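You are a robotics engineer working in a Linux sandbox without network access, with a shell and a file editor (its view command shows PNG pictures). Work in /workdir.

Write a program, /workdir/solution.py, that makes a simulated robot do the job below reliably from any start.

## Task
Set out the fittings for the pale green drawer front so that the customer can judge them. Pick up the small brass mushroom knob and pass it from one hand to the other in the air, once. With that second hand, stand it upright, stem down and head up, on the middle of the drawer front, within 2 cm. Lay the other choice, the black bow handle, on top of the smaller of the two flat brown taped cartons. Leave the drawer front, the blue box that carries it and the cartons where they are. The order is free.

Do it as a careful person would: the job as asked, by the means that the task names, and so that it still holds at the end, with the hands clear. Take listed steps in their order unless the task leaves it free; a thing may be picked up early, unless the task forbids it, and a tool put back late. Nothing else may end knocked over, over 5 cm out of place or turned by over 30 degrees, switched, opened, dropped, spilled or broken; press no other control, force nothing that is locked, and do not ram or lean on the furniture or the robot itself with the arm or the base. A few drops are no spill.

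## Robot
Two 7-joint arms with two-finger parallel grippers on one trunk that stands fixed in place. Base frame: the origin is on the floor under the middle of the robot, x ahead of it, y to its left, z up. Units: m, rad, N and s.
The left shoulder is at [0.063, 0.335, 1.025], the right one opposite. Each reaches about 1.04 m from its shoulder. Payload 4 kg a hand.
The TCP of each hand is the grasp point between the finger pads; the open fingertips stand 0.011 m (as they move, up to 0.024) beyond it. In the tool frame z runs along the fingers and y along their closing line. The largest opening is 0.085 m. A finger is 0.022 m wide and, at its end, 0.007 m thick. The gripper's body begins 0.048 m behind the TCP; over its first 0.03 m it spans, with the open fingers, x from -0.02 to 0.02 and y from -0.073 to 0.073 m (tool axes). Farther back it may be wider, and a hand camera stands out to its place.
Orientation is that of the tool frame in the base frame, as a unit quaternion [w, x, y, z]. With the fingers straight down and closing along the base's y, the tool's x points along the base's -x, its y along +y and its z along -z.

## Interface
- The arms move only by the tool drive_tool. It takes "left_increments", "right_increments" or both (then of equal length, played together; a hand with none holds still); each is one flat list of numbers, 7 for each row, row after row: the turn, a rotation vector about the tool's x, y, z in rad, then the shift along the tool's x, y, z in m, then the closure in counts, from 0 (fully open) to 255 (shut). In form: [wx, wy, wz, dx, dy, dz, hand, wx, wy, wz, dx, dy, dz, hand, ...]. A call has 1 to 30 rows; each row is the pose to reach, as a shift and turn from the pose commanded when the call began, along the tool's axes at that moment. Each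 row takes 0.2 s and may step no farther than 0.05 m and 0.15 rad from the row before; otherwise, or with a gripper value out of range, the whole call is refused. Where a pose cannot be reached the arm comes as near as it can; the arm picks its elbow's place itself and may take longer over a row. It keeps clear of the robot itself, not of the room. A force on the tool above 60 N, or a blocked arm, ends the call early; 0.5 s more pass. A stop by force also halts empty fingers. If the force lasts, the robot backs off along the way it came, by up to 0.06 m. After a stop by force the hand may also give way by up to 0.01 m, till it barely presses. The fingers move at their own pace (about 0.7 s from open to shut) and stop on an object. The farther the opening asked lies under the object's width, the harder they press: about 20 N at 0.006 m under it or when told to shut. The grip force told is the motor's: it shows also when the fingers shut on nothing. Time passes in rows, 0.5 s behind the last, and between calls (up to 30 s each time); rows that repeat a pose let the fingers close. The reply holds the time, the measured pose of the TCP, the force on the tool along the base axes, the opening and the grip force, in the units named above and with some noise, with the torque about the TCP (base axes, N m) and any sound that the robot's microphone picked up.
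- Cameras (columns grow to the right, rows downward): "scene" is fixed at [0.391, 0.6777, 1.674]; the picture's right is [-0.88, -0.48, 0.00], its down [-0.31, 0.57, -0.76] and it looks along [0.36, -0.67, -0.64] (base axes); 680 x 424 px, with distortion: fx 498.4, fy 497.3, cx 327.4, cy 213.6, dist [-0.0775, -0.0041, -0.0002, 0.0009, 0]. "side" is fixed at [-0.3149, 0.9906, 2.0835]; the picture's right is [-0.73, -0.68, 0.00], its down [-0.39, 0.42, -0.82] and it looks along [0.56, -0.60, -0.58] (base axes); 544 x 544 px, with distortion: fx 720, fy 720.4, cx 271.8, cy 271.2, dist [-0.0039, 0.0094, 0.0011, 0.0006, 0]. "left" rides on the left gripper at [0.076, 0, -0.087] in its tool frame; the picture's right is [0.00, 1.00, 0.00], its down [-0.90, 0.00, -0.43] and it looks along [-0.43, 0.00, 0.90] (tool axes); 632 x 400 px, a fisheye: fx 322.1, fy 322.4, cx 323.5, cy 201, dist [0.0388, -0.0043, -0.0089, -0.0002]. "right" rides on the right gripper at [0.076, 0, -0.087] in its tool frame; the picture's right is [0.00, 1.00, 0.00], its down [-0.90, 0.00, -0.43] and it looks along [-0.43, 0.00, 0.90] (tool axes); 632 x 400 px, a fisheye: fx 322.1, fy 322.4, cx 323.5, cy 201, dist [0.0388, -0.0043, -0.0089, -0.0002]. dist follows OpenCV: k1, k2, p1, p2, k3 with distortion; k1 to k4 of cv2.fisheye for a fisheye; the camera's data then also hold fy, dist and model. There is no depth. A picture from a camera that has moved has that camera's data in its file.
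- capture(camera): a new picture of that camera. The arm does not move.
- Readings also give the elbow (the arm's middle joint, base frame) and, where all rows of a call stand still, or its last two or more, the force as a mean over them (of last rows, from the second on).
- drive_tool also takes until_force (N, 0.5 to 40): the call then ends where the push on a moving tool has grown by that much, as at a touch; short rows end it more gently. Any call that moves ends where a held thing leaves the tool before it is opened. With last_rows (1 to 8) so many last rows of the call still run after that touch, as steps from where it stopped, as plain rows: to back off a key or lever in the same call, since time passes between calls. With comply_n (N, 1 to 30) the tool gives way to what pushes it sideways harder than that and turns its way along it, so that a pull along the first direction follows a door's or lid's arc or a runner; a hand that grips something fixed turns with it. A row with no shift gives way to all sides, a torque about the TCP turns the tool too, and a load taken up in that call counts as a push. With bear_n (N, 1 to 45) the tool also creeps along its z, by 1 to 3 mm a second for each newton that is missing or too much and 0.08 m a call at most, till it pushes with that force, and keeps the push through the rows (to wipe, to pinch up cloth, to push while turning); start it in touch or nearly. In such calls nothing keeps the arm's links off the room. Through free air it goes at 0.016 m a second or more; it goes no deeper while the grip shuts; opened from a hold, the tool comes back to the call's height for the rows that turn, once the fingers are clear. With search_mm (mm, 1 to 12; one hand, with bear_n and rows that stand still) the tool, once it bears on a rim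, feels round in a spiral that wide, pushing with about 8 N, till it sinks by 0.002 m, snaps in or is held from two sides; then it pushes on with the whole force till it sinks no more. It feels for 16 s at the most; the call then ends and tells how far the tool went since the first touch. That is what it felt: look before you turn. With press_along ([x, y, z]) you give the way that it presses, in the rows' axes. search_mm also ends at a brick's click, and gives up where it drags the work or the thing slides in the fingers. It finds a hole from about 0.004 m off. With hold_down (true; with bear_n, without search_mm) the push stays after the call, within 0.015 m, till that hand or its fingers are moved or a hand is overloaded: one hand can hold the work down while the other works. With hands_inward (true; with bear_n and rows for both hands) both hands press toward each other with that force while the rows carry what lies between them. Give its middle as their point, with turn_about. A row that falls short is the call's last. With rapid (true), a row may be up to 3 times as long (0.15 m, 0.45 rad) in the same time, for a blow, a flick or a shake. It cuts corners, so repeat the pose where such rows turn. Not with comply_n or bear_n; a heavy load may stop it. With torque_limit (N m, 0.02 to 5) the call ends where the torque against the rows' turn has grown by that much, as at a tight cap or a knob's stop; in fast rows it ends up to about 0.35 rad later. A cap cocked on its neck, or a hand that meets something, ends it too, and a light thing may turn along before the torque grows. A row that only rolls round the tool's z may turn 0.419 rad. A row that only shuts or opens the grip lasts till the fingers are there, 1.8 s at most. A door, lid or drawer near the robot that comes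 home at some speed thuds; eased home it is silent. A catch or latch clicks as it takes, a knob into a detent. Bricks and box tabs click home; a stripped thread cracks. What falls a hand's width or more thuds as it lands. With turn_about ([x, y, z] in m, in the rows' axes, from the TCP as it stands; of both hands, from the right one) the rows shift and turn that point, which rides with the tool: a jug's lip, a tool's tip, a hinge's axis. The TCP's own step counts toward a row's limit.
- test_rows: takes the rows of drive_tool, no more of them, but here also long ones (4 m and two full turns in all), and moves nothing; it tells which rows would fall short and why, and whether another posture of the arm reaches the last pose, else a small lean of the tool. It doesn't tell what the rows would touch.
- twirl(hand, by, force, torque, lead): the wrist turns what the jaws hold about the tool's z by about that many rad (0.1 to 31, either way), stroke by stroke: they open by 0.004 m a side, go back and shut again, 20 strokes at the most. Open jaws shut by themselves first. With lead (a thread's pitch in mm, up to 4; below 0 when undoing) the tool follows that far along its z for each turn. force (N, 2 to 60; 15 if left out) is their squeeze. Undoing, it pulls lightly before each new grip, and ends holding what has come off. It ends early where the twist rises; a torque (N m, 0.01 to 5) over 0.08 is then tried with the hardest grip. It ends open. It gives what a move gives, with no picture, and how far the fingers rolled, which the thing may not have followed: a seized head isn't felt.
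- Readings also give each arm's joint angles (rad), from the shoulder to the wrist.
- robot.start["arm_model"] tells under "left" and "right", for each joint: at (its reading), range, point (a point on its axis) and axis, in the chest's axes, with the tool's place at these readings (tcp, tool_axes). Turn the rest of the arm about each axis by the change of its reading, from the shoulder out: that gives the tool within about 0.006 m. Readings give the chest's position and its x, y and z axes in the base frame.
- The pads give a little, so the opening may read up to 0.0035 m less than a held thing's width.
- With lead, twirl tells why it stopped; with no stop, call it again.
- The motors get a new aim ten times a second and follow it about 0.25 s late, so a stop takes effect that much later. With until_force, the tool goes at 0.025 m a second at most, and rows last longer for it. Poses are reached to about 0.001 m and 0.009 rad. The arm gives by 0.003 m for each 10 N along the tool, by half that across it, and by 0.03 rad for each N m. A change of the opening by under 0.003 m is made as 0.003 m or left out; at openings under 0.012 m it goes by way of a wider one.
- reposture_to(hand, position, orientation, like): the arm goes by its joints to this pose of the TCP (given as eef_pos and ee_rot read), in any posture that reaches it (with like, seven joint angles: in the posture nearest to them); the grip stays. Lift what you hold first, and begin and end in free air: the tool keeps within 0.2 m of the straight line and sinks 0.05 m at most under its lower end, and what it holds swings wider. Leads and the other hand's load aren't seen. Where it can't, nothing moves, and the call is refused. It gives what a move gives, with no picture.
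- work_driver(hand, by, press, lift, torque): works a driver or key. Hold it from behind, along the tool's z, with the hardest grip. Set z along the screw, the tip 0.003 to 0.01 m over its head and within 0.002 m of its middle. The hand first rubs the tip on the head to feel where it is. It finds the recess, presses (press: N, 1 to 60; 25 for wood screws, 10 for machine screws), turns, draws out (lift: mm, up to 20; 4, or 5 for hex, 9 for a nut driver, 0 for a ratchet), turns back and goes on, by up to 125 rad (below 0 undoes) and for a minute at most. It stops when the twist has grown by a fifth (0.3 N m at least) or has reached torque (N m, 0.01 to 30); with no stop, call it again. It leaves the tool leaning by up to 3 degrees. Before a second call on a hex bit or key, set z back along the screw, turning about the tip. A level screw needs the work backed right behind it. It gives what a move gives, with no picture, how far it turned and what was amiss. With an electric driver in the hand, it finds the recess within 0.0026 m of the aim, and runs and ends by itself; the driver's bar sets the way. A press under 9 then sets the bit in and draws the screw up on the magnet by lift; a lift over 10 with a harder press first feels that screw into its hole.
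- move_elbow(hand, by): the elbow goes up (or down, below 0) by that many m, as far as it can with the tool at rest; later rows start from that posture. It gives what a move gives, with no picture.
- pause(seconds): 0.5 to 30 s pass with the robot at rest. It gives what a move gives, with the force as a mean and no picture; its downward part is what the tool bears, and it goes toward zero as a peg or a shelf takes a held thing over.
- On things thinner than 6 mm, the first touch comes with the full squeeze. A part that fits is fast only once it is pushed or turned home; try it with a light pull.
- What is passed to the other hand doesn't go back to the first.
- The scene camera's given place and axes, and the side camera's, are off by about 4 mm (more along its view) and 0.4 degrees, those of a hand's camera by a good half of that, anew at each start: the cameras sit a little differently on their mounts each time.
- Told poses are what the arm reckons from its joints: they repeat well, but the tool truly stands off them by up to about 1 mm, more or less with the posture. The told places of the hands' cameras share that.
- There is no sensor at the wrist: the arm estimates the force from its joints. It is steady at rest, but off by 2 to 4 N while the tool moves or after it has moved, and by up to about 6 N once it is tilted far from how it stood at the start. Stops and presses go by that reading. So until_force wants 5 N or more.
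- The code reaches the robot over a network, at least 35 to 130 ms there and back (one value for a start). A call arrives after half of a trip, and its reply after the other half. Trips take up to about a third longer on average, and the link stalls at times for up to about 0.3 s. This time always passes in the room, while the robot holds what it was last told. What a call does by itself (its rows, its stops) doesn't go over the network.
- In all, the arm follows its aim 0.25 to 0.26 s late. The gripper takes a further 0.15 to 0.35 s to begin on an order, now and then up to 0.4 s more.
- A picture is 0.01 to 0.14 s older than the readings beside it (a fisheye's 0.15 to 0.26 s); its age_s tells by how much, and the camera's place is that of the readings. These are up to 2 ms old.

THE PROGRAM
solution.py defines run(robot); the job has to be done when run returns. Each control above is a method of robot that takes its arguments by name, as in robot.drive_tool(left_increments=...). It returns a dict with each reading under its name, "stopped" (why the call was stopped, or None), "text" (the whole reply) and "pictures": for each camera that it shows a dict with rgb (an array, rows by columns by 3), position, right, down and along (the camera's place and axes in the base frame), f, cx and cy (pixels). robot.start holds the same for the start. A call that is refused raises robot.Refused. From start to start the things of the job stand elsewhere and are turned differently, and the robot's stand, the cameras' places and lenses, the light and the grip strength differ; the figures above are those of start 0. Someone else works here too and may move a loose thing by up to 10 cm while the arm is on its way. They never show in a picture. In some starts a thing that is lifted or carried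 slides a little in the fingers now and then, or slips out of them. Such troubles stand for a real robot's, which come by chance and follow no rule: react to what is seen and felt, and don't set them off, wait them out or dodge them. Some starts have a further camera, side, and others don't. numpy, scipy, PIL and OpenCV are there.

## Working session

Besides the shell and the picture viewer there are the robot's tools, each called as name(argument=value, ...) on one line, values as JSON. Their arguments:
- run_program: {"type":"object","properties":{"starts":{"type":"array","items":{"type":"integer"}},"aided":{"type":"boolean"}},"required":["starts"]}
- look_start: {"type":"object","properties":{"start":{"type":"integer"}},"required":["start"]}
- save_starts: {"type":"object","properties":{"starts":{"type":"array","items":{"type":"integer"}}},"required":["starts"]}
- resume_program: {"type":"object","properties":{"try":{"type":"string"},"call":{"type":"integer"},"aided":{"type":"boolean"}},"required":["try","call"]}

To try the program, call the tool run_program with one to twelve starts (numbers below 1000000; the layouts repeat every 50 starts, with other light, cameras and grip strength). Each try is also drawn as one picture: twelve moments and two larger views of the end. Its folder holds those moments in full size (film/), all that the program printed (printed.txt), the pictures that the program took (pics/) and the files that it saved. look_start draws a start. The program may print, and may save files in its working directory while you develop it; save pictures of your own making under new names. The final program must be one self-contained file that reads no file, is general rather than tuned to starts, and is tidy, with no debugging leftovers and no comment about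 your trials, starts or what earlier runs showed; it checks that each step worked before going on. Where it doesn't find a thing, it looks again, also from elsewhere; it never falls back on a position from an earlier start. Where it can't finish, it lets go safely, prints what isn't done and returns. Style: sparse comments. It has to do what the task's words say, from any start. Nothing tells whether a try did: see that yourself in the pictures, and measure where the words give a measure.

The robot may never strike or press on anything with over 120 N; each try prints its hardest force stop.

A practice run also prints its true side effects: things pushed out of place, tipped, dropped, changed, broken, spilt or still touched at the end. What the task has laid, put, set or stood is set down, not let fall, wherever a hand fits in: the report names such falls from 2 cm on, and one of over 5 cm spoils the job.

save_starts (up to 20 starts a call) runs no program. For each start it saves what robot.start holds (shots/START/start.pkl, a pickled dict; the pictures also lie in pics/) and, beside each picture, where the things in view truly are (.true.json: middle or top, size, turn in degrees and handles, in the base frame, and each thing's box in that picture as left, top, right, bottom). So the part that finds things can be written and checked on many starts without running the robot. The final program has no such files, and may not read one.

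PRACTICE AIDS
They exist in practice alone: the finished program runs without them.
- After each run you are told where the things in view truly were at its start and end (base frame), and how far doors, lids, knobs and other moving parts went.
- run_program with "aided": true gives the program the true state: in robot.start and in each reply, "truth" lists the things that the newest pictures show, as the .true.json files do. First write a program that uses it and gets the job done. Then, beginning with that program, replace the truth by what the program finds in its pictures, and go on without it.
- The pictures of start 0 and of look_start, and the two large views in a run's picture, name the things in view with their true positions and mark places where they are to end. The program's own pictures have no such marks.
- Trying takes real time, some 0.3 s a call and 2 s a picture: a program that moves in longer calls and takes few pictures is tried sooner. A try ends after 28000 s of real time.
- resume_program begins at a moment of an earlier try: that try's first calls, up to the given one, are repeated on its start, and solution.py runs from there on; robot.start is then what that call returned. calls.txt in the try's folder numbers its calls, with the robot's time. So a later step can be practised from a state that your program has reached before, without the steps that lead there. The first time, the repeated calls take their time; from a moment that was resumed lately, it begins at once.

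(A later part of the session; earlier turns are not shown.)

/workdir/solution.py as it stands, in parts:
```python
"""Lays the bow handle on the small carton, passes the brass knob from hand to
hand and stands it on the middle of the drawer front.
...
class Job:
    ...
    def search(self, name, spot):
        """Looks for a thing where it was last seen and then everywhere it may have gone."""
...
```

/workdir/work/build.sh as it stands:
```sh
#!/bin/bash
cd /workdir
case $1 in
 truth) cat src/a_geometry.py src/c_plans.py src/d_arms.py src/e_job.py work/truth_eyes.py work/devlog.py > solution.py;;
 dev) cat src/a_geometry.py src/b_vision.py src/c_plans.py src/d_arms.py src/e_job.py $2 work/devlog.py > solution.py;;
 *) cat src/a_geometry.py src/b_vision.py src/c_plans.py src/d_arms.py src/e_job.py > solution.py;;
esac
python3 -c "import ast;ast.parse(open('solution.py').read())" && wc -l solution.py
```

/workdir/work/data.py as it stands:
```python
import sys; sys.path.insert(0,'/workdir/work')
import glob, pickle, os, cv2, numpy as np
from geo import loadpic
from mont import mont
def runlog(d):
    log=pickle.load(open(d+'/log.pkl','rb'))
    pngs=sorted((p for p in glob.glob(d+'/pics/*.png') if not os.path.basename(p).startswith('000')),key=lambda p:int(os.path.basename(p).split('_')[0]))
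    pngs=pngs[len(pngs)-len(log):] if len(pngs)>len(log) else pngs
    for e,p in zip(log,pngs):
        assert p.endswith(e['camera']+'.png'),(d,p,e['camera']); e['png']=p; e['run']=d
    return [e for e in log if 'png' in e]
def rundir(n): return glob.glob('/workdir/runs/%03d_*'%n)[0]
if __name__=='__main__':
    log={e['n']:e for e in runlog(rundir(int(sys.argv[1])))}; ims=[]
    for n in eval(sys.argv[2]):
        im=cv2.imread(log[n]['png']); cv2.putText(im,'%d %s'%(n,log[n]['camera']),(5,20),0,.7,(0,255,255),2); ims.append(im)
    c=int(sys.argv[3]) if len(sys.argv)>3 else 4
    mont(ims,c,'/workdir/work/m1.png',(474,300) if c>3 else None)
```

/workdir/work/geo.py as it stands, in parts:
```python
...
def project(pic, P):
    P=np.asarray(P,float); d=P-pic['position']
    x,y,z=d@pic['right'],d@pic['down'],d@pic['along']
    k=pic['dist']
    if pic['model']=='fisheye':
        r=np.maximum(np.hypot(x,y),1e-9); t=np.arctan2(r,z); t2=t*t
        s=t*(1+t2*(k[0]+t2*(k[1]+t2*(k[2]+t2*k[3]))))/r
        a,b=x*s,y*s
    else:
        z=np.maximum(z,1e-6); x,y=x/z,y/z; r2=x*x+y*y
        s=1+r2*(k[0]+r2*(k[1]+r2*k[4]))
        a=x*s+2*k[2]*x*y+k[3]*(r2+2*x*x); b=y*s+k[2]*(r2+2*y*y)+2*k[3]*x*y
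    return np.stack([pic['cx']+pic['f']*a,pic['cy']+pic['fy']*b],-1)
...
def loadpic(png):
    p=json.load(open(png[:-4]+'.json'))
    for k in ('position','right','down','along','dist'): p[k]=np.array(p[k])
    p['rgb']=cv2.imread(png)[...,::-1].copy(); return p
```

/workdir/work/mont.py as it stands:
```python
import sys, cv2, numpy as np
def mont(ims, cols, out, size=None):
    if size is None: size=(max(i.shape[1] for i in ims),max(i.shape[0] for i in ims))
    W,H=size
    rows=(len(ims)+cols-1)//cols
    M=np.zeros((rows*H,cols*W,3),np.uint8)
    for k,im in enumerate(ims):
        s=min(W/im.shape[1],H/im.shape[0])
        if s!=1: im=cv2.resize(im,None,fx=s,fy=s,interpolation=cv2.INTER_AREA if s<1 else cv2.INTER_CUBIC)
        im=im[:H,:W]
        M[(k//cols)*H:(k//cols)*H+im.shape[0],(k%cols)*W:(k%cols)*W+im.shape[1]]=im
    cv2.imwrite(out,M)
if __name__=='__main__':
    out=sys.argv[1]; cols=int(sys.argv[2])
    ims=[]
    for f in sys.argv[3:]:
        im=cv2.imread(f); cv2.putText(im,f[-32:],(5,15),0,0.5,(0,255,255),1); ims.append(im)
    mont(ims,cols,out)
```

```bash
cd /workdir && cat > work/brief.sh <<'E'
#!/bin/bash
for p in "$@"; do for d in /workdir/runs/$p*; do echo "== $d"; grep -E "DEV held|Setback|stopped|out of reach|^handle|^knob|Error|done|sound" $d/printed.txt | grep -v "Setback.*stopped" | sed -e 's/knob_step//; s/handle_step//; s/; the command.*//; s/ q \[[^]]*\]//; s/ F \[[^]]*\]//' | cut -c1-170 | uniq | head -${N:-22}; done; done
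E
work/brief.sh 010
```

```text
== /workdir/runs/010_start1
handle True
   DEV held [-2.4 -0.1 11.2] believed [-2.5 -0.2 10.6] tilt 1 believed 0.2
   DEV held [-2.  -0.2 10.3] believed [-2.5 -0.2 10.6] tilt 1 believed 0.2
   DEV held [-1.9 -0.7 18.8] believed [-1.4 -0.8 18.2] tilt 0 believed 0.0
   DEV held [-2.6 -0.6 18.4] believed [-1.4 -0.8 18.2] tilt 30 believed 29.9
69 t123 L jaws<release<pass_knob< 1 [0.744, 0.284, 1.144] w40.2 stopped in row 1 (right hand): the held thing left the tool; the comma  
72 t130 L rest<pass_knob< 4 [0.702, 0.314, 1.228] w40.2 stopped in row 4 (left hand): the arm was blocked (hand on something o  cpu 1.5
   DEV held [-60.5  27.8  26.4] believed [ 1.9  1.  14. ] tilt 180 believed 29.9
Setback: the knob has slipped out
   DEV held [-9.4  1.1 18.8] believed [-10.4   0.7  18.4] tilt 179 believed 179.9
95 t178 R travel<go<set_down< 30 [0.698, 0.166, 1.103] w0.0 stopped in row 7 (right hand): the held thing left the tool; the comma [('heard', 'thud')] cpu 1.4
   DEV held [-8.   0.3 18. ] believed [-8.2 -0.1 17.8] tilt 180 believed 179.9
   DEV held [-10.    1.   17.1] believed [-8.2 -0.1 17.8] tilt 75 believed 74.8
Setback: the knob was not found
knob False
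== /workdir/runs/010_start12
Setback: the handle has moved
22 t39 R line<pick_handle< 6 [0.774, -0.289, 0.922] w0.0 stopped in row 6 (right hand): the held thing left the tool; the comma  
38 t64 R travel<go<lay_handle< 25 [0.777, -0.182, 0.978] w0.0 stopped in row 8 (right hand): the held thing left the tool; the comma  
handle True
   DEV held [-0.7 -0.9  9.2] believed [-0.4  0.4  9.7] tilt 1 believed 0.0
   DEV held [-0.5 -0.3  8.8] believed [-0.4  0.4  9.7] tilt 1 believed 0.0
   DEV held [-0.8 -0.9 17.5] believed [-0.5  0.1 17.2] tilt 0 believed 0.0
   DEV held [-1.  -0.7 17.3] believed [-0.5  0.1 17.2] tilt 30 believed 29.6
104 t170 L rest<pass_knob< 4 [0.696, 0.317, 1.222] w40.0 stopped in row 4 (left hand): the arm was blocked (hand on something o  cpu 1.3
   DEV held [ 1.6 -0.5 16.1] believed [ 1.5 -0.1 15.3] tilt 30 believed 29.6
   DEV held [ 2.3 -0.6 16.7] believed [ 1.5 -0.1 15.3] tilt 1 believed 0.4
knob True
== /workdir/runs/010_start2
20 t41 R touch<lay_handle< 6 [0.849, -0.076, 1.009] w8.6 stopped in row 5 (right hand): the force on the tool changed by as muc  
handle True
   DEV held [-7.3 -0.3 21.3] believed [ 0.3 -1.3 10.5] tilt 22 believed 0.0
   DEV held [-6.1 -3.9 31.4] believed [ 0.3 -1.3 10.5] tilt 74 believed 0.4
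Setback: left hand: the arm fell short
   DEV held [-5.8 -3.7 31.5] believed [ 0.3 -1.3 10.5] tilt 73 believed 1.0
   DEV held [-5.9 -4.  31.1] believed [ 0.3 -1.3 10.5] tilt 73 believed 0.5
Setback: left hand: the arm fell short
   DEV held [-6.3 -4.1 30.9] believed [ 0.3 -1.3 10.5] tilt 73 believed 1.1
   DEV held [-6.1 -4.2 30.7] believed [ 0.3 -1.3 10.5] tilt 73 believed 0.5
Setback: left hand: the arm fell short
   DEV held [-6.3 -4.2 30.5] believed [ 0.3 -1.3 10.5] tilt 73 believed 1.1
53 t89 L travel<go<set_down< 2 [0.685, 0.348, 0.966] w9.7 stopped in row 2 (left hand): the arm was blocked
   DEV held [-5.8 -4.  31. ] believed [ 0.3 -1.3 10.5] tilt 74 believed 0.8
   DEV held [-4.6 -4.3 30.7] believed [ 0.3 -1.3 10.5] tilt 74 believed 0.7
Setback: left hand: the arm fell short
   DEV held [-4.9 -4.  31.4] believed [ 0.3 -1.3 10.5] tilt 74 believed 1.1
   DEV held [-4.1 -4.  31.1] believed [ 0.3 -1.3 10.5] tilt 72 believed 0.1
Setback: left hand: the arm fell short
   DEV held [-4.2 -3.8 31. ] believed [ 0.3 -1.3 10.5] tilt 72 believed 0.7
   DEV held [-3.6 -3.8 31.5] believed [ 0.3 -1.3 10.5] tilt 72 believed 0.7
Setback: left hand: the arm fell short
== /workdir/runs/010_start24
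handle True
   DEV held [-3.4 -0.4 17.7] believed [-5.3  2.3 17.8] tilt 0 believed 0.4
   DEV held [-3.9 -1.4 17.8] believed [-5.3  2.3 17.8] tilt 1 believed 0.1
   DEV held [-1.  -0.5 16.4] believed [-0.3  1.5 16.2] tilt 0 believed 0.0
60 t111 L travel<go<pass_knob< 20 [0.704, 0.174, 1.038] w0.0 stopped in row 5 (left hand): the held thing left the tool; the comman  
   DEV held [ 0.7 -0.1 17.1] believed [ 0.2 -0.1 17.7] tilt 0 believed 0.0
   DEV held [-0.5 -0.4 17.7] believed [ 0.2 -0.1 17.7] tilt 48 believed 48.2
   DEV held [ 2.8 -0.3 14.5] believed [ 2.7  0.5 14.2] tilt 48 believed 48.2
   DEV held [ 2.6 -0.4 14.8] believed [ 2.7  0.5 14.2] tilt 0 believed 0.2
knob True
== /workdir/runs/010_start29
19 t38 R line<pick_handle< 6 [0.011, -0.881, 0.922] w0.0 stopped in row 6 (right hand): the held thing left the tool; the comma  
35 t63 R travel<go<lay_handle< 30 [0.09, -0.847, 0.951] w0.0 stopped in row 6 (right hand): the held thing left the tool; the comma  
50 t88 R travel<go<lay_handle< 30 [0.293, -0.762, 1.019] w0.0 stopped in row 15 (right hand): the held thing left the tool; the comm [('heard', 'thud')] 
66 t114 R line<lay_handle< 4 [0.556, -0.66, 1.012] w0.0 stopped in row 4 (right hand): the held thing left the tool; the comma  
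70 t123 R rest<travel<go<look_at 13 [0.563, -0.664, 1.192] w43.7 stopped in row 13 (right hand): the arm was blocked
72 t125 R unwind<rest<travel<go<look_at 0 [0.561, -0.669, 1.193] w43.7 stopped (right hand): the arm was blocked
73 t126 R back_off 6 [0.561, -0.669, 1.192] w43.7 stopped in row 2 (right hand): the arm was blocked
75 t130 R rest<travel<go<look_at 4 [0.561, -0.669, 1.192] w43.7 stopped in row 2 (right hand): the arm was blocked (hand on something   cpu 1.3
77 t132 R unwind<rest<travel<go<look_at 0 [0.56, -0.672, 1.192] w43.7 stopped (right hand): the arm was blocked (hand on something outside);  
78 t133 R back_off 6 [0.56, -0.673, 1.192] w43.7 stopped in row 2 (right hand): the arm was blocked
80 t136 R rest<travel<go<look_at 4 [0.561, -0.672, 1.193] w43.7 stopped in row 2 (right hand): the arm was blocked (hand on something   cpu 1.3
82 t139 R unwind<rest<travel<go<look_at 0 [0.554, -0.683, 1.193] w43.7 stopped (right hand): the arm was blocked
83 t140 R back_off 6 [0.554, -0.683, 1.193] w43.7 stopped in row 2 (right hand): the arm was blocked (hand on something   
85 t143 R rest<travel<go<look_at 4 [0.554, -0.683, 1.192] w43.7 stopped in row 2 (right hand): the arm was blocked
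87 t146 R unwind<rest<travel<go<look_at 0 [0.552, -0.687, 1.193] w43.7 stopped (right hand): the arm was blocked
88 t146 R back_off 6 [0.551, -0.687, 1.193] w43.7 stopped in row 2 (right hand): the arm was blocked
90 t150 R rest<travel<go<look_at 4 [0.551, -0.687, 1.193] w43.7 stopped in row 2 (right hand): the arm was blocked
92 t152 R unwind<rest<travel<go<look_at 0 [0.547, -0.694, 1.193] w43.7 stopped (right hand): the arm was blocked
93 t153 R back_off 6 [0.547, -0.694, 1.193] w43.7 stopped in row 2 (right hand): the arm was blocked (hand on something   
95 t157 R rest<travel<go<look_at 4 [0.547, -0.694, 1.193] w43.7 stopped in row 2 (right hand): the arm was blocked
97 t160 R unwind<rest<travel<go<look_at 0 [0.541, -0.703, 1.194] w43.7 stopped (right hand): the arm was blocked (hand on something outside);  
98 t160 R back_off 6 [0.541, -0.703, 1.194] w43.7 stopped in row 2 (right hand): the arm was blocked
== /workdir/runs/010_start4
handle True
   DEV held [ 1.7 -1.7  9.4] believed [1.1 1.  9.8] tilt 4 believed 0.0
   DEV held [ 1.2 -1.7  9.7] believed [1.1 1.  9.8] tilt 4 believed 0.4
   DEV held [ 1.1  0.2 15.5] believed [ 0.6  1.2 16.4] tilt 3 believed 0.1
   DEV held [ 2.3 -0.8 14.4] believed [ 0.6  1.2 16.4] tilt 59 believed 57.5
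   DEV held [ 7.4 -0.1 14.7] believed [ 4.9 -1.9 13.2] tilt 59 believed 57.5
   DEV held [ 7.9  0.  14.6] believed [ 4.9 -1.9 13.2] tilt 4 believed 0.2
knob True
```

```bash
cd /workdir
cat > work/crops.py <<'E'
from data import *
from geo import project
ims=[]
for d in sorted(glob.glob('/workdir/runs/009*')+glob.glob('/workdir/runs/010*')):
    last=None
    for e in runlog(d):
        t=[t for t in e['truth'] or [] if t['name']=='brass knob']
        if not t or e['camera'] not in('left','right'): continue
        pic=loadpic(e['png']); c=np.array(t[0]['centre']); r=np.linalg.norm(c-pic['position']); uv=project(pic,c)
        if r>.3 or (last is not None and abs(last[0]-r)<.01 and np.linalg.norm(last[1]-c)<.01): continue
        last=r,c
        h=int(.03/r*322); im=cv2.getRectSubPix(pic['rgb'][...,::-1].copy(),(2*h,2*h),tuple(map(float,uv))); im=cv2.resize(im,(156,156),interpolation=cv2.INTER_CUBIC)
        cv2.putText(im,'%s:%d t%d'%(d.split('start')[1],e['n'],t[0]['tilt']),(2,12),0,.42,(0,255,255),1); ims.append(im)
print(len(ims)); mont(ims[:108],12,'/workdir/work/m1.png')
E
cd work && python3 crops.py
```

```text
99
```

View /workdir/work/m1.png

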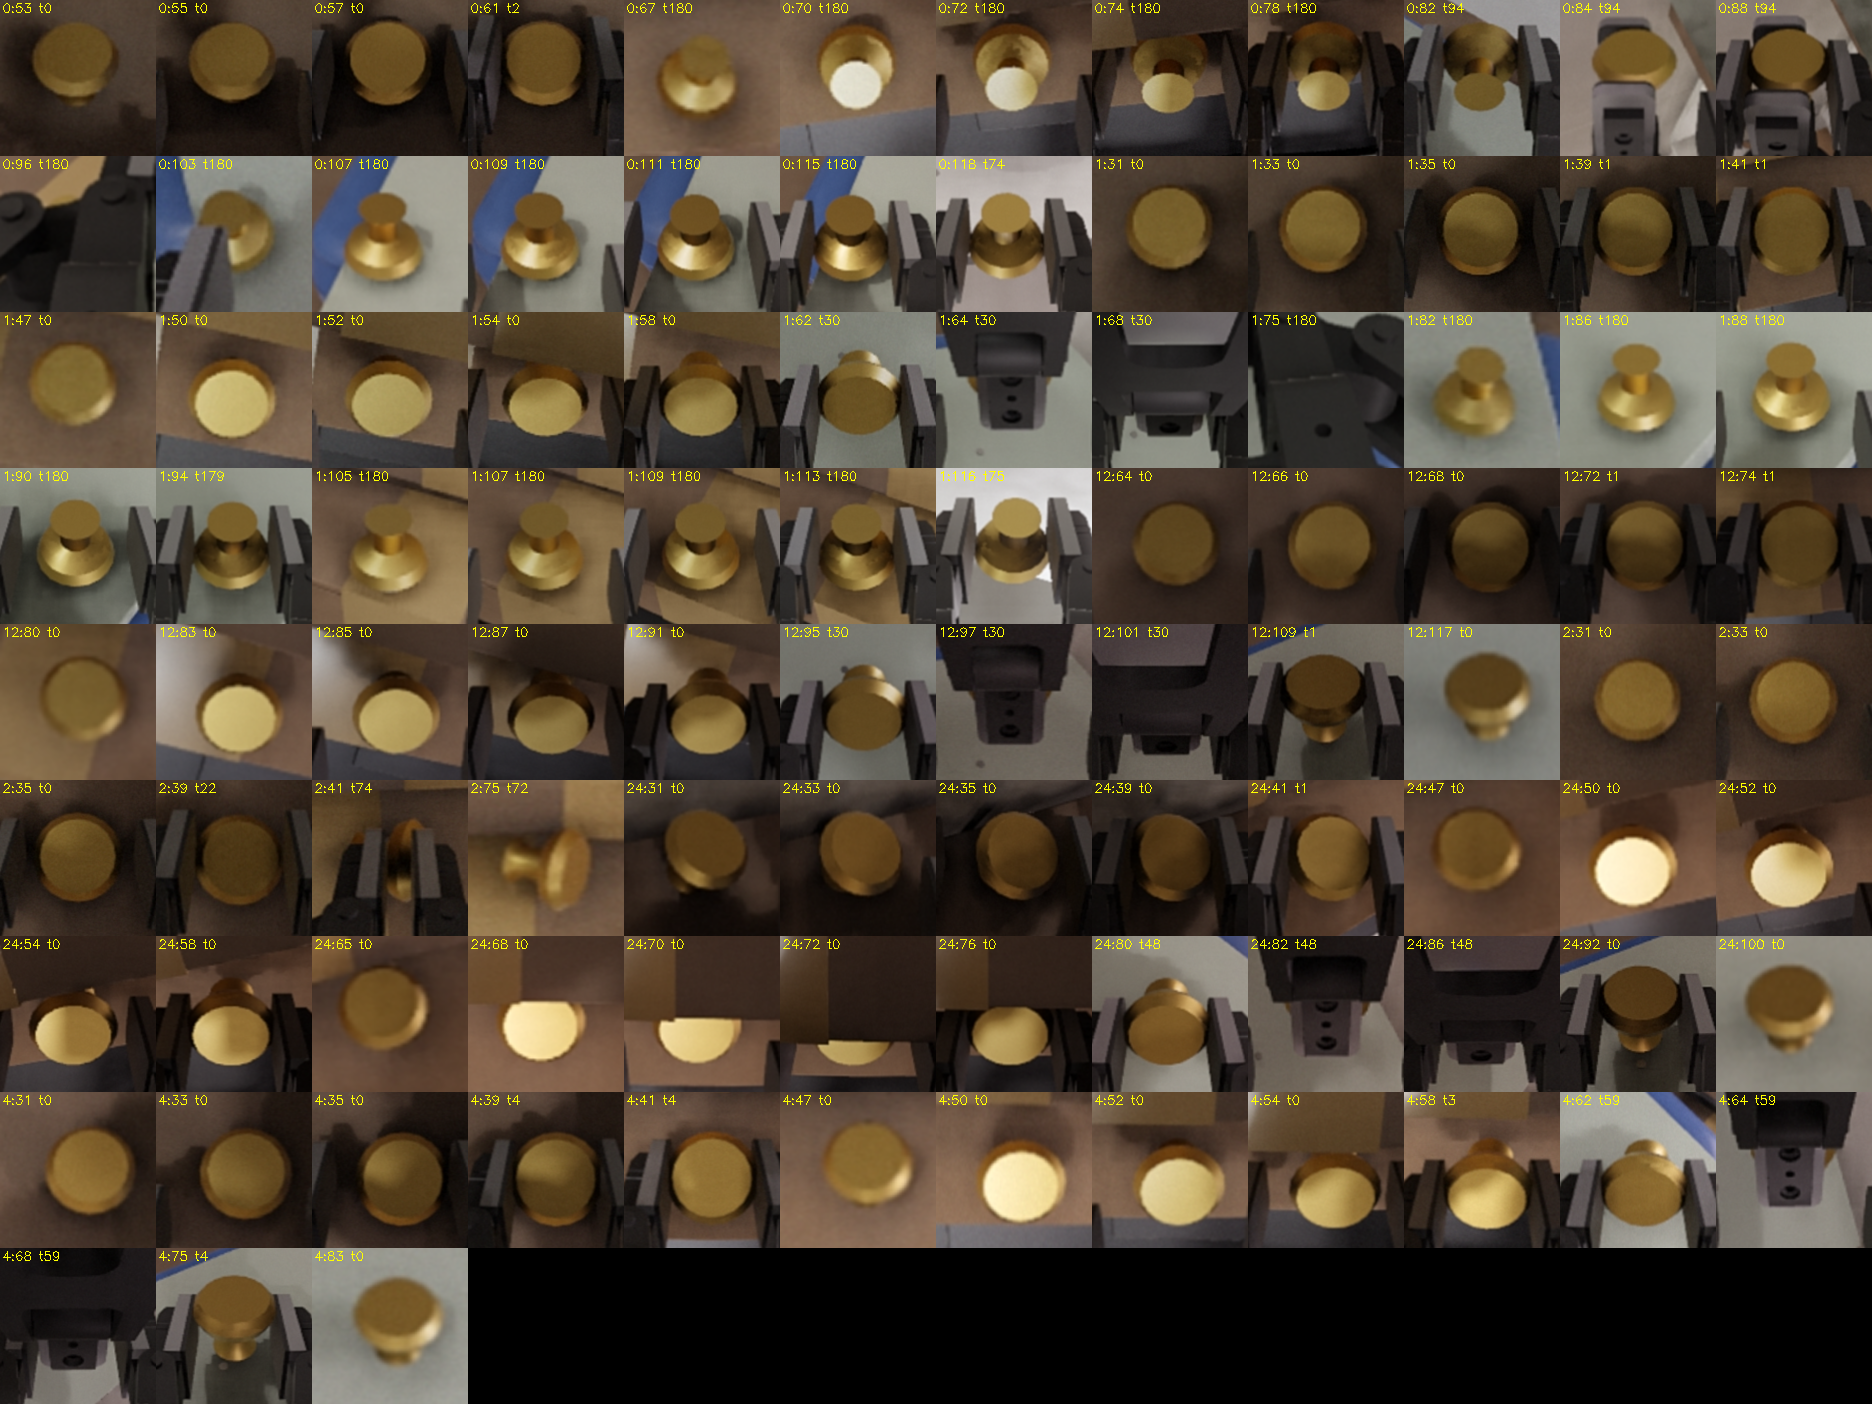

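```bash
cd /workdir; wc -l src/*.py work/*.py; cat src/a_geometry.py
```

```text
  353 src/a_geometry.py
  308 src/c_plans.py
  158 src/d_arms.py
  272 src/e_job.py
   43 work/clear.py
    5 work/clear2.py
   14 work/crops.py
   14 work/ctl.py
    9 work/d29.py
   18 work/data.py
   34 work/devlog.py
   60 work/explib.py
   54 work/geo.py
    9 work/hand.py
   16 work/hand2.py
   10 work/hand3.py
   18 work/mont.py
   27 work/offline.py
   16 work/pad.py
   50 work/padfit.py
   11 work/padview.py
   11 work/roomov.py
   11 work/summ.py
    8 work/table.py
   18 work/tri.py
   32 work/truth_eyes.py
 1579 total
"""Lays the bow handle on the small carton, passes the brass knob from hand to
hand and stands it on the middle of the drawer front.

The knob is too small for two slanted grips at once. So the first hand takes it
along its axis (if that is out of reach, after standing it on a nearer spot) and
the second hand takes the head crosswise, from the side.
"""
from collections import namedtuple
from functools import lru_cache
from itertools import product

import cv2
import numpy as np
from scipy.ndimage import map_coordinates
from scipy.optimize import least_squares
from scipy.spatial.distance import cdist
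from scipy.spatial.transform import Rotation

HANDS = ("left", "right")
X, Y, UP = np.eye(3)

# Sizes of the things and heights of their tops, in m.
FRONT_SIZE, FRONT_TOP = (0.300, 0.140), 1.067
SMALL_SIZE, SMALL_TOP = (0.262, 0.580), 0.975
LARGE_SIZE, LARGE_TOP = (0.340, 0.650), 0.920
COUNTER_TOP = 0.870
BAR_LENGTH, BAR_WIDTH, BAR_HEIGHT, POST_LENGTH = 0.150, 0.009, 0.012, 0.023
# The knob's outline as (radius, height), from the middle of the head's rim.
KNOB_HEAD = np.array([(0.0125, 0.006), (0.0155, 0.002), (0.0155, -0.002), (0.005, -0.007)])
KNOB_STEM = np.array([(0.005, -0.007), (0.005, -0.015)])
KNOB_FOOT = np.array([(0.005, -0.015), (0.008, -0.019), (0.008, -0.020)])
KNOB_WIDTH = 0.031
LYING_SLOPE = np.radians(22.5)

WRIST_BACK = 0.3095
UPPER_ARM, FOREARM = 0.4208, 0.3143
MAX_REACH, MAX_BEND = 0.731, 1.97
CAMERA_AT = np.array([0.076, 0.0, -0.087])

Pose = namedtuple("Pose", "p R")
Knob = namedtuple("Knob", "head axis")
Handle = namedtuple("Handle", "bar along posts")


class Setback(Exception):
    """A step did not work; it may be tried again."""


def unit(v):
    return v / np.linalg.norm(v, axis=-1, keepdims=True)


def turn(axis, angle):
    x, y, z = axis
    k = np.array([[0, -z, y], [z, 0, -x], [-y, x, 0]])
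    return np.eye(3) + np.sin(angle) * k + (1 - np.cos(angle)) * k @ k


def turn_between(a, b):
    """The least rotation that takes direction a to direction b."""
    normal = np.cross(a, b)
    if np.linalg.norm(normal) < 1e-9:
        return np.eye(3) if a @ b > 0 else turn(Y, np.pi)
    return turn(unit(normal), np.arctan2(np.linalg.norm(normal), a @ b))


def rotvec(R):
    return Rotation.from_matrix(R).as_rotvec()


def heading(v):
    return np.arctan2(v[1], v[0])


def wrapped(angle, period=2 * np.pi):
    return (angle + period / 2) % period - period / 2


def level(angle):
    return np.array([np.cos(angle), np.sin(angle), 0.0])


def degrees(*angles):
    return np.radians(angles)


def aim(azimuth, dip, roll=0.0):
    """Tool axes with the fingers along a compass angle and dip, camera on top."""
    z = level(azimuth) * np.cos(dip) - UP * np.sin(dip)
    y = level(azimuth - np.pi / 2)
    return np.stack([np.cross(y, z), y, z], 1) @ turn(UP, roll)


def pose_at(point, R, in_tool):
    """The pose that brings a point of the tool frame to a point in the room."""
    return Pose(point - R @ in_tool, R)


def shifted(pose, by):
    return Pose(pose.p + by, pose.R)


def backed(pose, by):
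    return shifted(pose, -by * pose.R[:, 2])


def blend(a, b, shares):
    turns = Rotation.from_rotvec(np.outer(shares, rotvec(a.R.T @ b.R))).as_matrix()
    return [Pose(a.p + share * (b.p - a.p), a.R @ R) for share, R in zip(shares, turns)]


def apart(a, b):
    return np.linalg.norm(a.p - b.p), np.linalg.norm(rotvec(a.R.T @ b.R))


def way(poses, step):
    """Steps along straight lines through the poses, without the first."""
    steps = []
    for a, b in zip(poses, poses[1:]):
        distance, angle = apart(a, b)
        n = int(np.ceil(max(distance / step, angle / min(0.09, 6 * step)) - 1e-6))
        steps += blend(a, b, np.arange(1, n + 1) / n) if n else []
    return steps or [poses[-1]]


def box_points(x, y, z, spacing):
    axes = [np.linspace(a, b, max(2, int(np.ceil(abs(b - a) / spacing)) + 1)) for a, b in (x, y, z)]
    grid = np.stack(np.meshgrid(*axes), -1).reshape(-1, 3)
    return grid[np.any((grid == grid.min(0)) | (grid == grid.max(0)), 1)]


def ring_points(outline, n=24):
    a = np.arange(n) * 2 * np.pi / n
    return np.array([(r * np.cos(t), r * np.sin(t), z) for r, z in outline for t in a])


def fingertip(width):
    return np.sqrt(0.0575 ** 2 - (width / 2 - 0.0057) ** 2) - 0.034


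def link_points(a, b, half_x):
    """A finger link between two joints given as (y, z)."""
    side = unit(np.array([b[1] - a[1], a[0] - b[0]])) * 0.006
    end = unit(np.subtract(b, a)) * 0.005
    line = np.linspace(a, b, 2 + int(np.linalg.norm(np.subtract(b, a)) / 0.008))
    rim = np.vstack([line + side, line - side, a - end, b + end])
    return np.array([(x, *yz) for x in (-half_x, 0, half_x) for yz in rim])


@lru_cache(None)
def hand_points(width):
    """Points on the finger pads and on the rest of the hand, in the tool frame."""
    half, tip = width / 2, fingertip(width)
    joint = np.array([half + 0.0075, tip - 0.0445])
    outer, pivot = joint + (0.018, -0.0065), np.array([0.0132, -0.0785])
    swing = heading(joint - pivot) - 1.0
    crank = np.array([0.0306, -0.0845]) + 0.0318 * level(swing)[:2]
    pads = np.vstack([box_points((-0.011, 0.011), (half, half + 0.007), (tip - 0.037, tip), 0.008),
                      box_points((-0.007, 0.007), (half + 0.008, half + 0.013), (tip - 0.037, tip - 0.007), 0.01)])
    links = np.vstack([link_points(joint, outer, 0.014), link_points(outer, crank, 0.014),
                       link_points(pivot, (joint + pivot) / 2, 0.0195), link_points((joint + pivot) / 2, joint, 0.016)])
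    body = [box_points((-0.02, 0.02), (-0.04, 0.04), (-0.1, -0.07), 0.02),
            box_points((-0.014, 0.014), (-0.015, 0.015), (-0.07, -0.052), 0.015),
            box_points((-0.055, -0.035), (-0.018, 0.018), (-0.124, -0.086), 0.01),
            box_points((0.06, 0.099), (-0.018, 0.018), (-0.123, -0.086), 0.02),
            box_points((0.04, 0.081), (-0.047, 0.047), (-0.186, -0.134), 0.026),
            ring_points([(0.039, z) for z in np.arange(-0.26, -0.099, 0.02)], 12),
            ring_points([(0.05, z) for z in (-0.28, -0.31, -0.34)], 10)]
    mirror = (1, -1, 1)
    return np.vstack([pads, pads * mirror]), np.vstack([links, links * mirror] + body)


def knob_points(knob, outline=np.vstack([KNOB_HEAD, KNOB_FOOT]), n=12):
    return knob.head + ring_points(outline, n) @ turn_between(UP, knob.axis).T


def rest_height(axis):
    """How high the middle of the head's rim is when the knob touches a level top."""
    return -knob_points(Knob(np.zeros(3), axis), n=36)[:, 2].min()


class Slab:
    """A level box, given by the middle of its top."""

    def __init__(self, top, yaw, size, height, rounding=0.0):
        self.top, self.yaw, self.size, self.height = np.array(top, float), yaw, np.array(size), height
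        self.R, self.rounding = turn(UP, yaw), rounding

    def at(self, u, v, z=None):
        p = self.top + self.R @ (u, v, 0.0)
        return p if z is None else np.array([p[0], p[1], z])

    def local(self, points):
        return (points - self.top) @ self.R

    def inset(self, points):
        """How far inside the outline the points are, seen from above."""
        return (self.size / 2 - abs(self.local(points)[..., :2])).min(-1)

    def distance(self, points):
        half = np.r_[self.size, self.height] / 2
        d = abs(self.local(points) + UP * half[2]) - half + self.rounding
        return np.linalg.norm(np.maximum(d, 0), axis=-1) + np.minimum(d.max(-1), 0) - self.rounding


class Room:
    """The kitchen unit, placed by the drawer front: u runs to the wall, v to the left."""

    def __init__(self, middle, yaw):
        self.set_front(middle, yaw)
        at = self.front.at
        self.small = Slab(at(0.038, 0.017, SMALL_TOP), yaw, SMALL_SIZE, 0.055)
        self.large = Slab(at(0.004, 0.046, LARGE_TOP), yaw, LARGE_SIZE, 0.05)
        self.counter = Slab(at(-0.1, -0.575, COUNTER_TOP), yaw, (0.6, 0.71), 0.87)
        self.fixed = [Slab(at(-0.11, 0.5, COUNTER_TOP), yaw, (0.62, 1.5), 0.87),
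                      Slab(at(0.44, 0, 2.5), yaw, (0.5, 4), 2.5),
                      Slab(at(0, -1.2, 2.5), yaw, (4, 0.5), 2.5),
                      Slab(at(0.02, 0.4, 2.5), yaw, (0.4, 1.9), 1.0),
                      Slab(at(0.09, -0.8, 1.3), yaw, (0.23, 0.33), 0.06)]
        self.loose = {}

    def set_front(self, middle, yaw):
        self.front = Slab((*middle[:2], FRONT_TOP), yaw, FRONT_SIZE, 0.018)
        self.box = Slab(self.front.at(0.02, 0, 1.049), yaw, (0.138, 0.21), 0.1, rounding=0.018)

    def tops(self):
        return [self.front, self.small, self.large, self.counter]

    def solids(self):
        return self.tops() + [self.box] + self.fixed + list(self.loose.values())

    def height_under(self, point):
        under = [s.top[2] for s in self.tops() if s.inset(point) > 0 and s.top[2] < point[2] + 0.005]
        return max(under, default=0.0)

    def distance(self, points, most=0.06):
        """The least distance of a set of points from the room."""
        middle = points.mean(0)
        radius = np.linalg.norm(points - middle, axis=1).max()
        near = [s for s in self.solids() if s.distance(middle) < radius + most]
        return min([s.distance(points).min() for s in near] + [most])

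    def gap(self, pose, width, load=None):
        """Clearance of a hand; the pads and what they hold may come closer than the rest."""
        pads, rest = hand_points(width)
        if load is not None:
            pads = np.vstack([pads, load])
        return min(self.distance(pose.p + pads @ pose.R.T) + 0.005, self.distance(pose.p + rest @ pose.R.T))

    def free_radius(self, top, points):
        """How far points on a top are from its edges and from what stands on or over it."""
        others = [s for s in (*self.tops(), self.box, *self.loose.values()) if s.top[2] > top.top[2] + 1e-3]
        flat = [np.linalg.norm(np.maximum(abs(s.local(points)[..., :2]) - s.size / 2, 0), axis=-1) for s in others]
        return np.min([top.inset(points)] + flat, 0)

    def spots(self, top, spacing=0.02):
        us, vs = (np.arange(-s / 2 + 0.01, s / 2, spacing) for s in top.size)
        points = np.array([top.at(u, v) for u in us for v in vs])
        return points, self.free_radius(top, points)


class Chain:
    """Kinematics of one arm."""

    EASY = np.array([0, 0.4, 0, 1.4, 0, 0.8, 0])

    def __init__(self, start, hand):
        model = start["arm_model"][hand]
        chest, axes = np.array(start["chest position"]), np.array(start["chest axes"])
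        self.zero = np.array(model["at"])
        self.low, self.high = np.array(model["range"]).T
        self.points = chest + np.array(model["point"]) @ axes
        self.axes = unit(np.array(model["axis"]) @ axes)
        self.tool = Pose(chest + np.array(model["tcp"]) @ axes, (np.array(model["tool_axes"]) @ axes).T)
        self.shoulder = self.points[1]

    def forward(self, q):
        R, t, points, axes = np.eye(3), np.zeros(3), [], []
        for point, axis, angle in zip(self.points, self.axes, q - self.zero):
            points.append(R @ point + t)
            axes.append(R @ axis)
            S = turn(axis, angle)
            t, R = t + R @ (point - S @ point), R @ S
        return Pose(R @ self.tool.p + t, R @ self.tool.R), np.array(points), np.array(axes)

    def track(self, q, goal, rounds, elbow_up=False):
        """The least joint motion towards a pose, as the arm itself makes it, and what is left."""
        for _ in range(rounds + 1):
            pose, points, axes = self.forward(q)
            error = np.r_[goal.p - pose.p, 0.3 * rotvec(goal.R @ pose.R.T)]
            if np.linalg.norm(error) < 3e-4 and not elbow_up:
                break
            J = np.vstack([np.cross(axes, pose.p - points).T, 0.3 * axes.T])
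            inverse = J.T @ np.linalg.inv(J @ J.T + 1e-4 * np.eye(6))
            step = inverse @ error
            if elbow_up:
                pull = -q * (0, 0, 0.3, 0, 0.06, 0, 0.03)
                step += pull - inverse @ (J @ pull)
            q = np.clip(q + step / max(1, abs(step).max() / 0.3), self.low + 0.03, self.high - 0.03)
        return q, np.linalg.norm(error)

    def posture(self, goal):
        """An elbow-up posture for a pose, or None."""
        seed = self.EASY.copy()
        seed[0] = heading(self.wrist(goal) - self.shoulder) * np.sign(self.axes[0, 2])
        q, error = self.track(self.track(seed, goal, 25, elbow_up=True)[0], goal, 30)
        return q if error < 1e-3 else None

    def wrist(self, pose):
        return pose.p - WRIST_BACK * pose.R[:, 2]

    def stretch(self, pose):
        return np.linalg.norm(self.wrist(pose) - self.shoulder)

    def forearm(self, pose):
        """The direction of the forearm with the elbow up."""
        reach = self.wrist(pose) - self.shoulder
        length = min(np.linalg.norm(reach), UPPER_ARM + FOREARM)
        out = reach / length
        cosine = (FOREARM ** 2 + length ** 2 - UPPER_ARM ** 2) / (2 * FOREARM * length)
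        return cosine * out - np.sqrt(max(0, 1 - cosine ** 2)) * unit(UP - out * out[2])

    def bend(self, pose):
        return np.arccos(np.clip(self.forearm(pose) @ pose.R[:, 2], -1, 1))

    def reaches(self, pose):
        return 0.3 < self.stretch(pose) < MAX_REACH and self.bend(pose) < MAX_BEND

    def within_reach(self, pose):
        """The pose itself or, if it is too far, one that leans or lies nearer to the shoulder."""
        for _ in range(15):
            excess = max((self.stretch(pose) - MAX_REACH) / WRIST_BACK, (self.bend(pose) - MAX_BEND) / 2)
            if excess < 5e-4:
                break
            out = unit(pose.p - self.shoulder)
            if pose.R[2, 2] < -0.85 or pose.R[:, 2] @ out < 0.3:
                pose = Pose(pose.p, turn(unit(np.cross(pose.R[:, 2], out)), min(0.1, excess)) @ pose.R)
            else:
                pose = shifted(pose, -excess * WRIST_BACK * level(heading(out)))
        return pose

    def strain(self, pose):
        """A cost for an arm that is nearly straight or tightly folded."""
        s = self.stretch(pose)
        return max(0, s - 0.7) / 0.03 + max(0, 0.45 - s) / 0.045

    def bearing(self, point):
        return heading(point - self.shoulder)

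    def links(self, q):
        """Points on the middle line of the upper arm and the forearm."""
        points = self.forward(q)[1]
        return np.vstack([np.linspace(points[2], points[3], 4), np.linspace(points[3], points[5], 7)])
```

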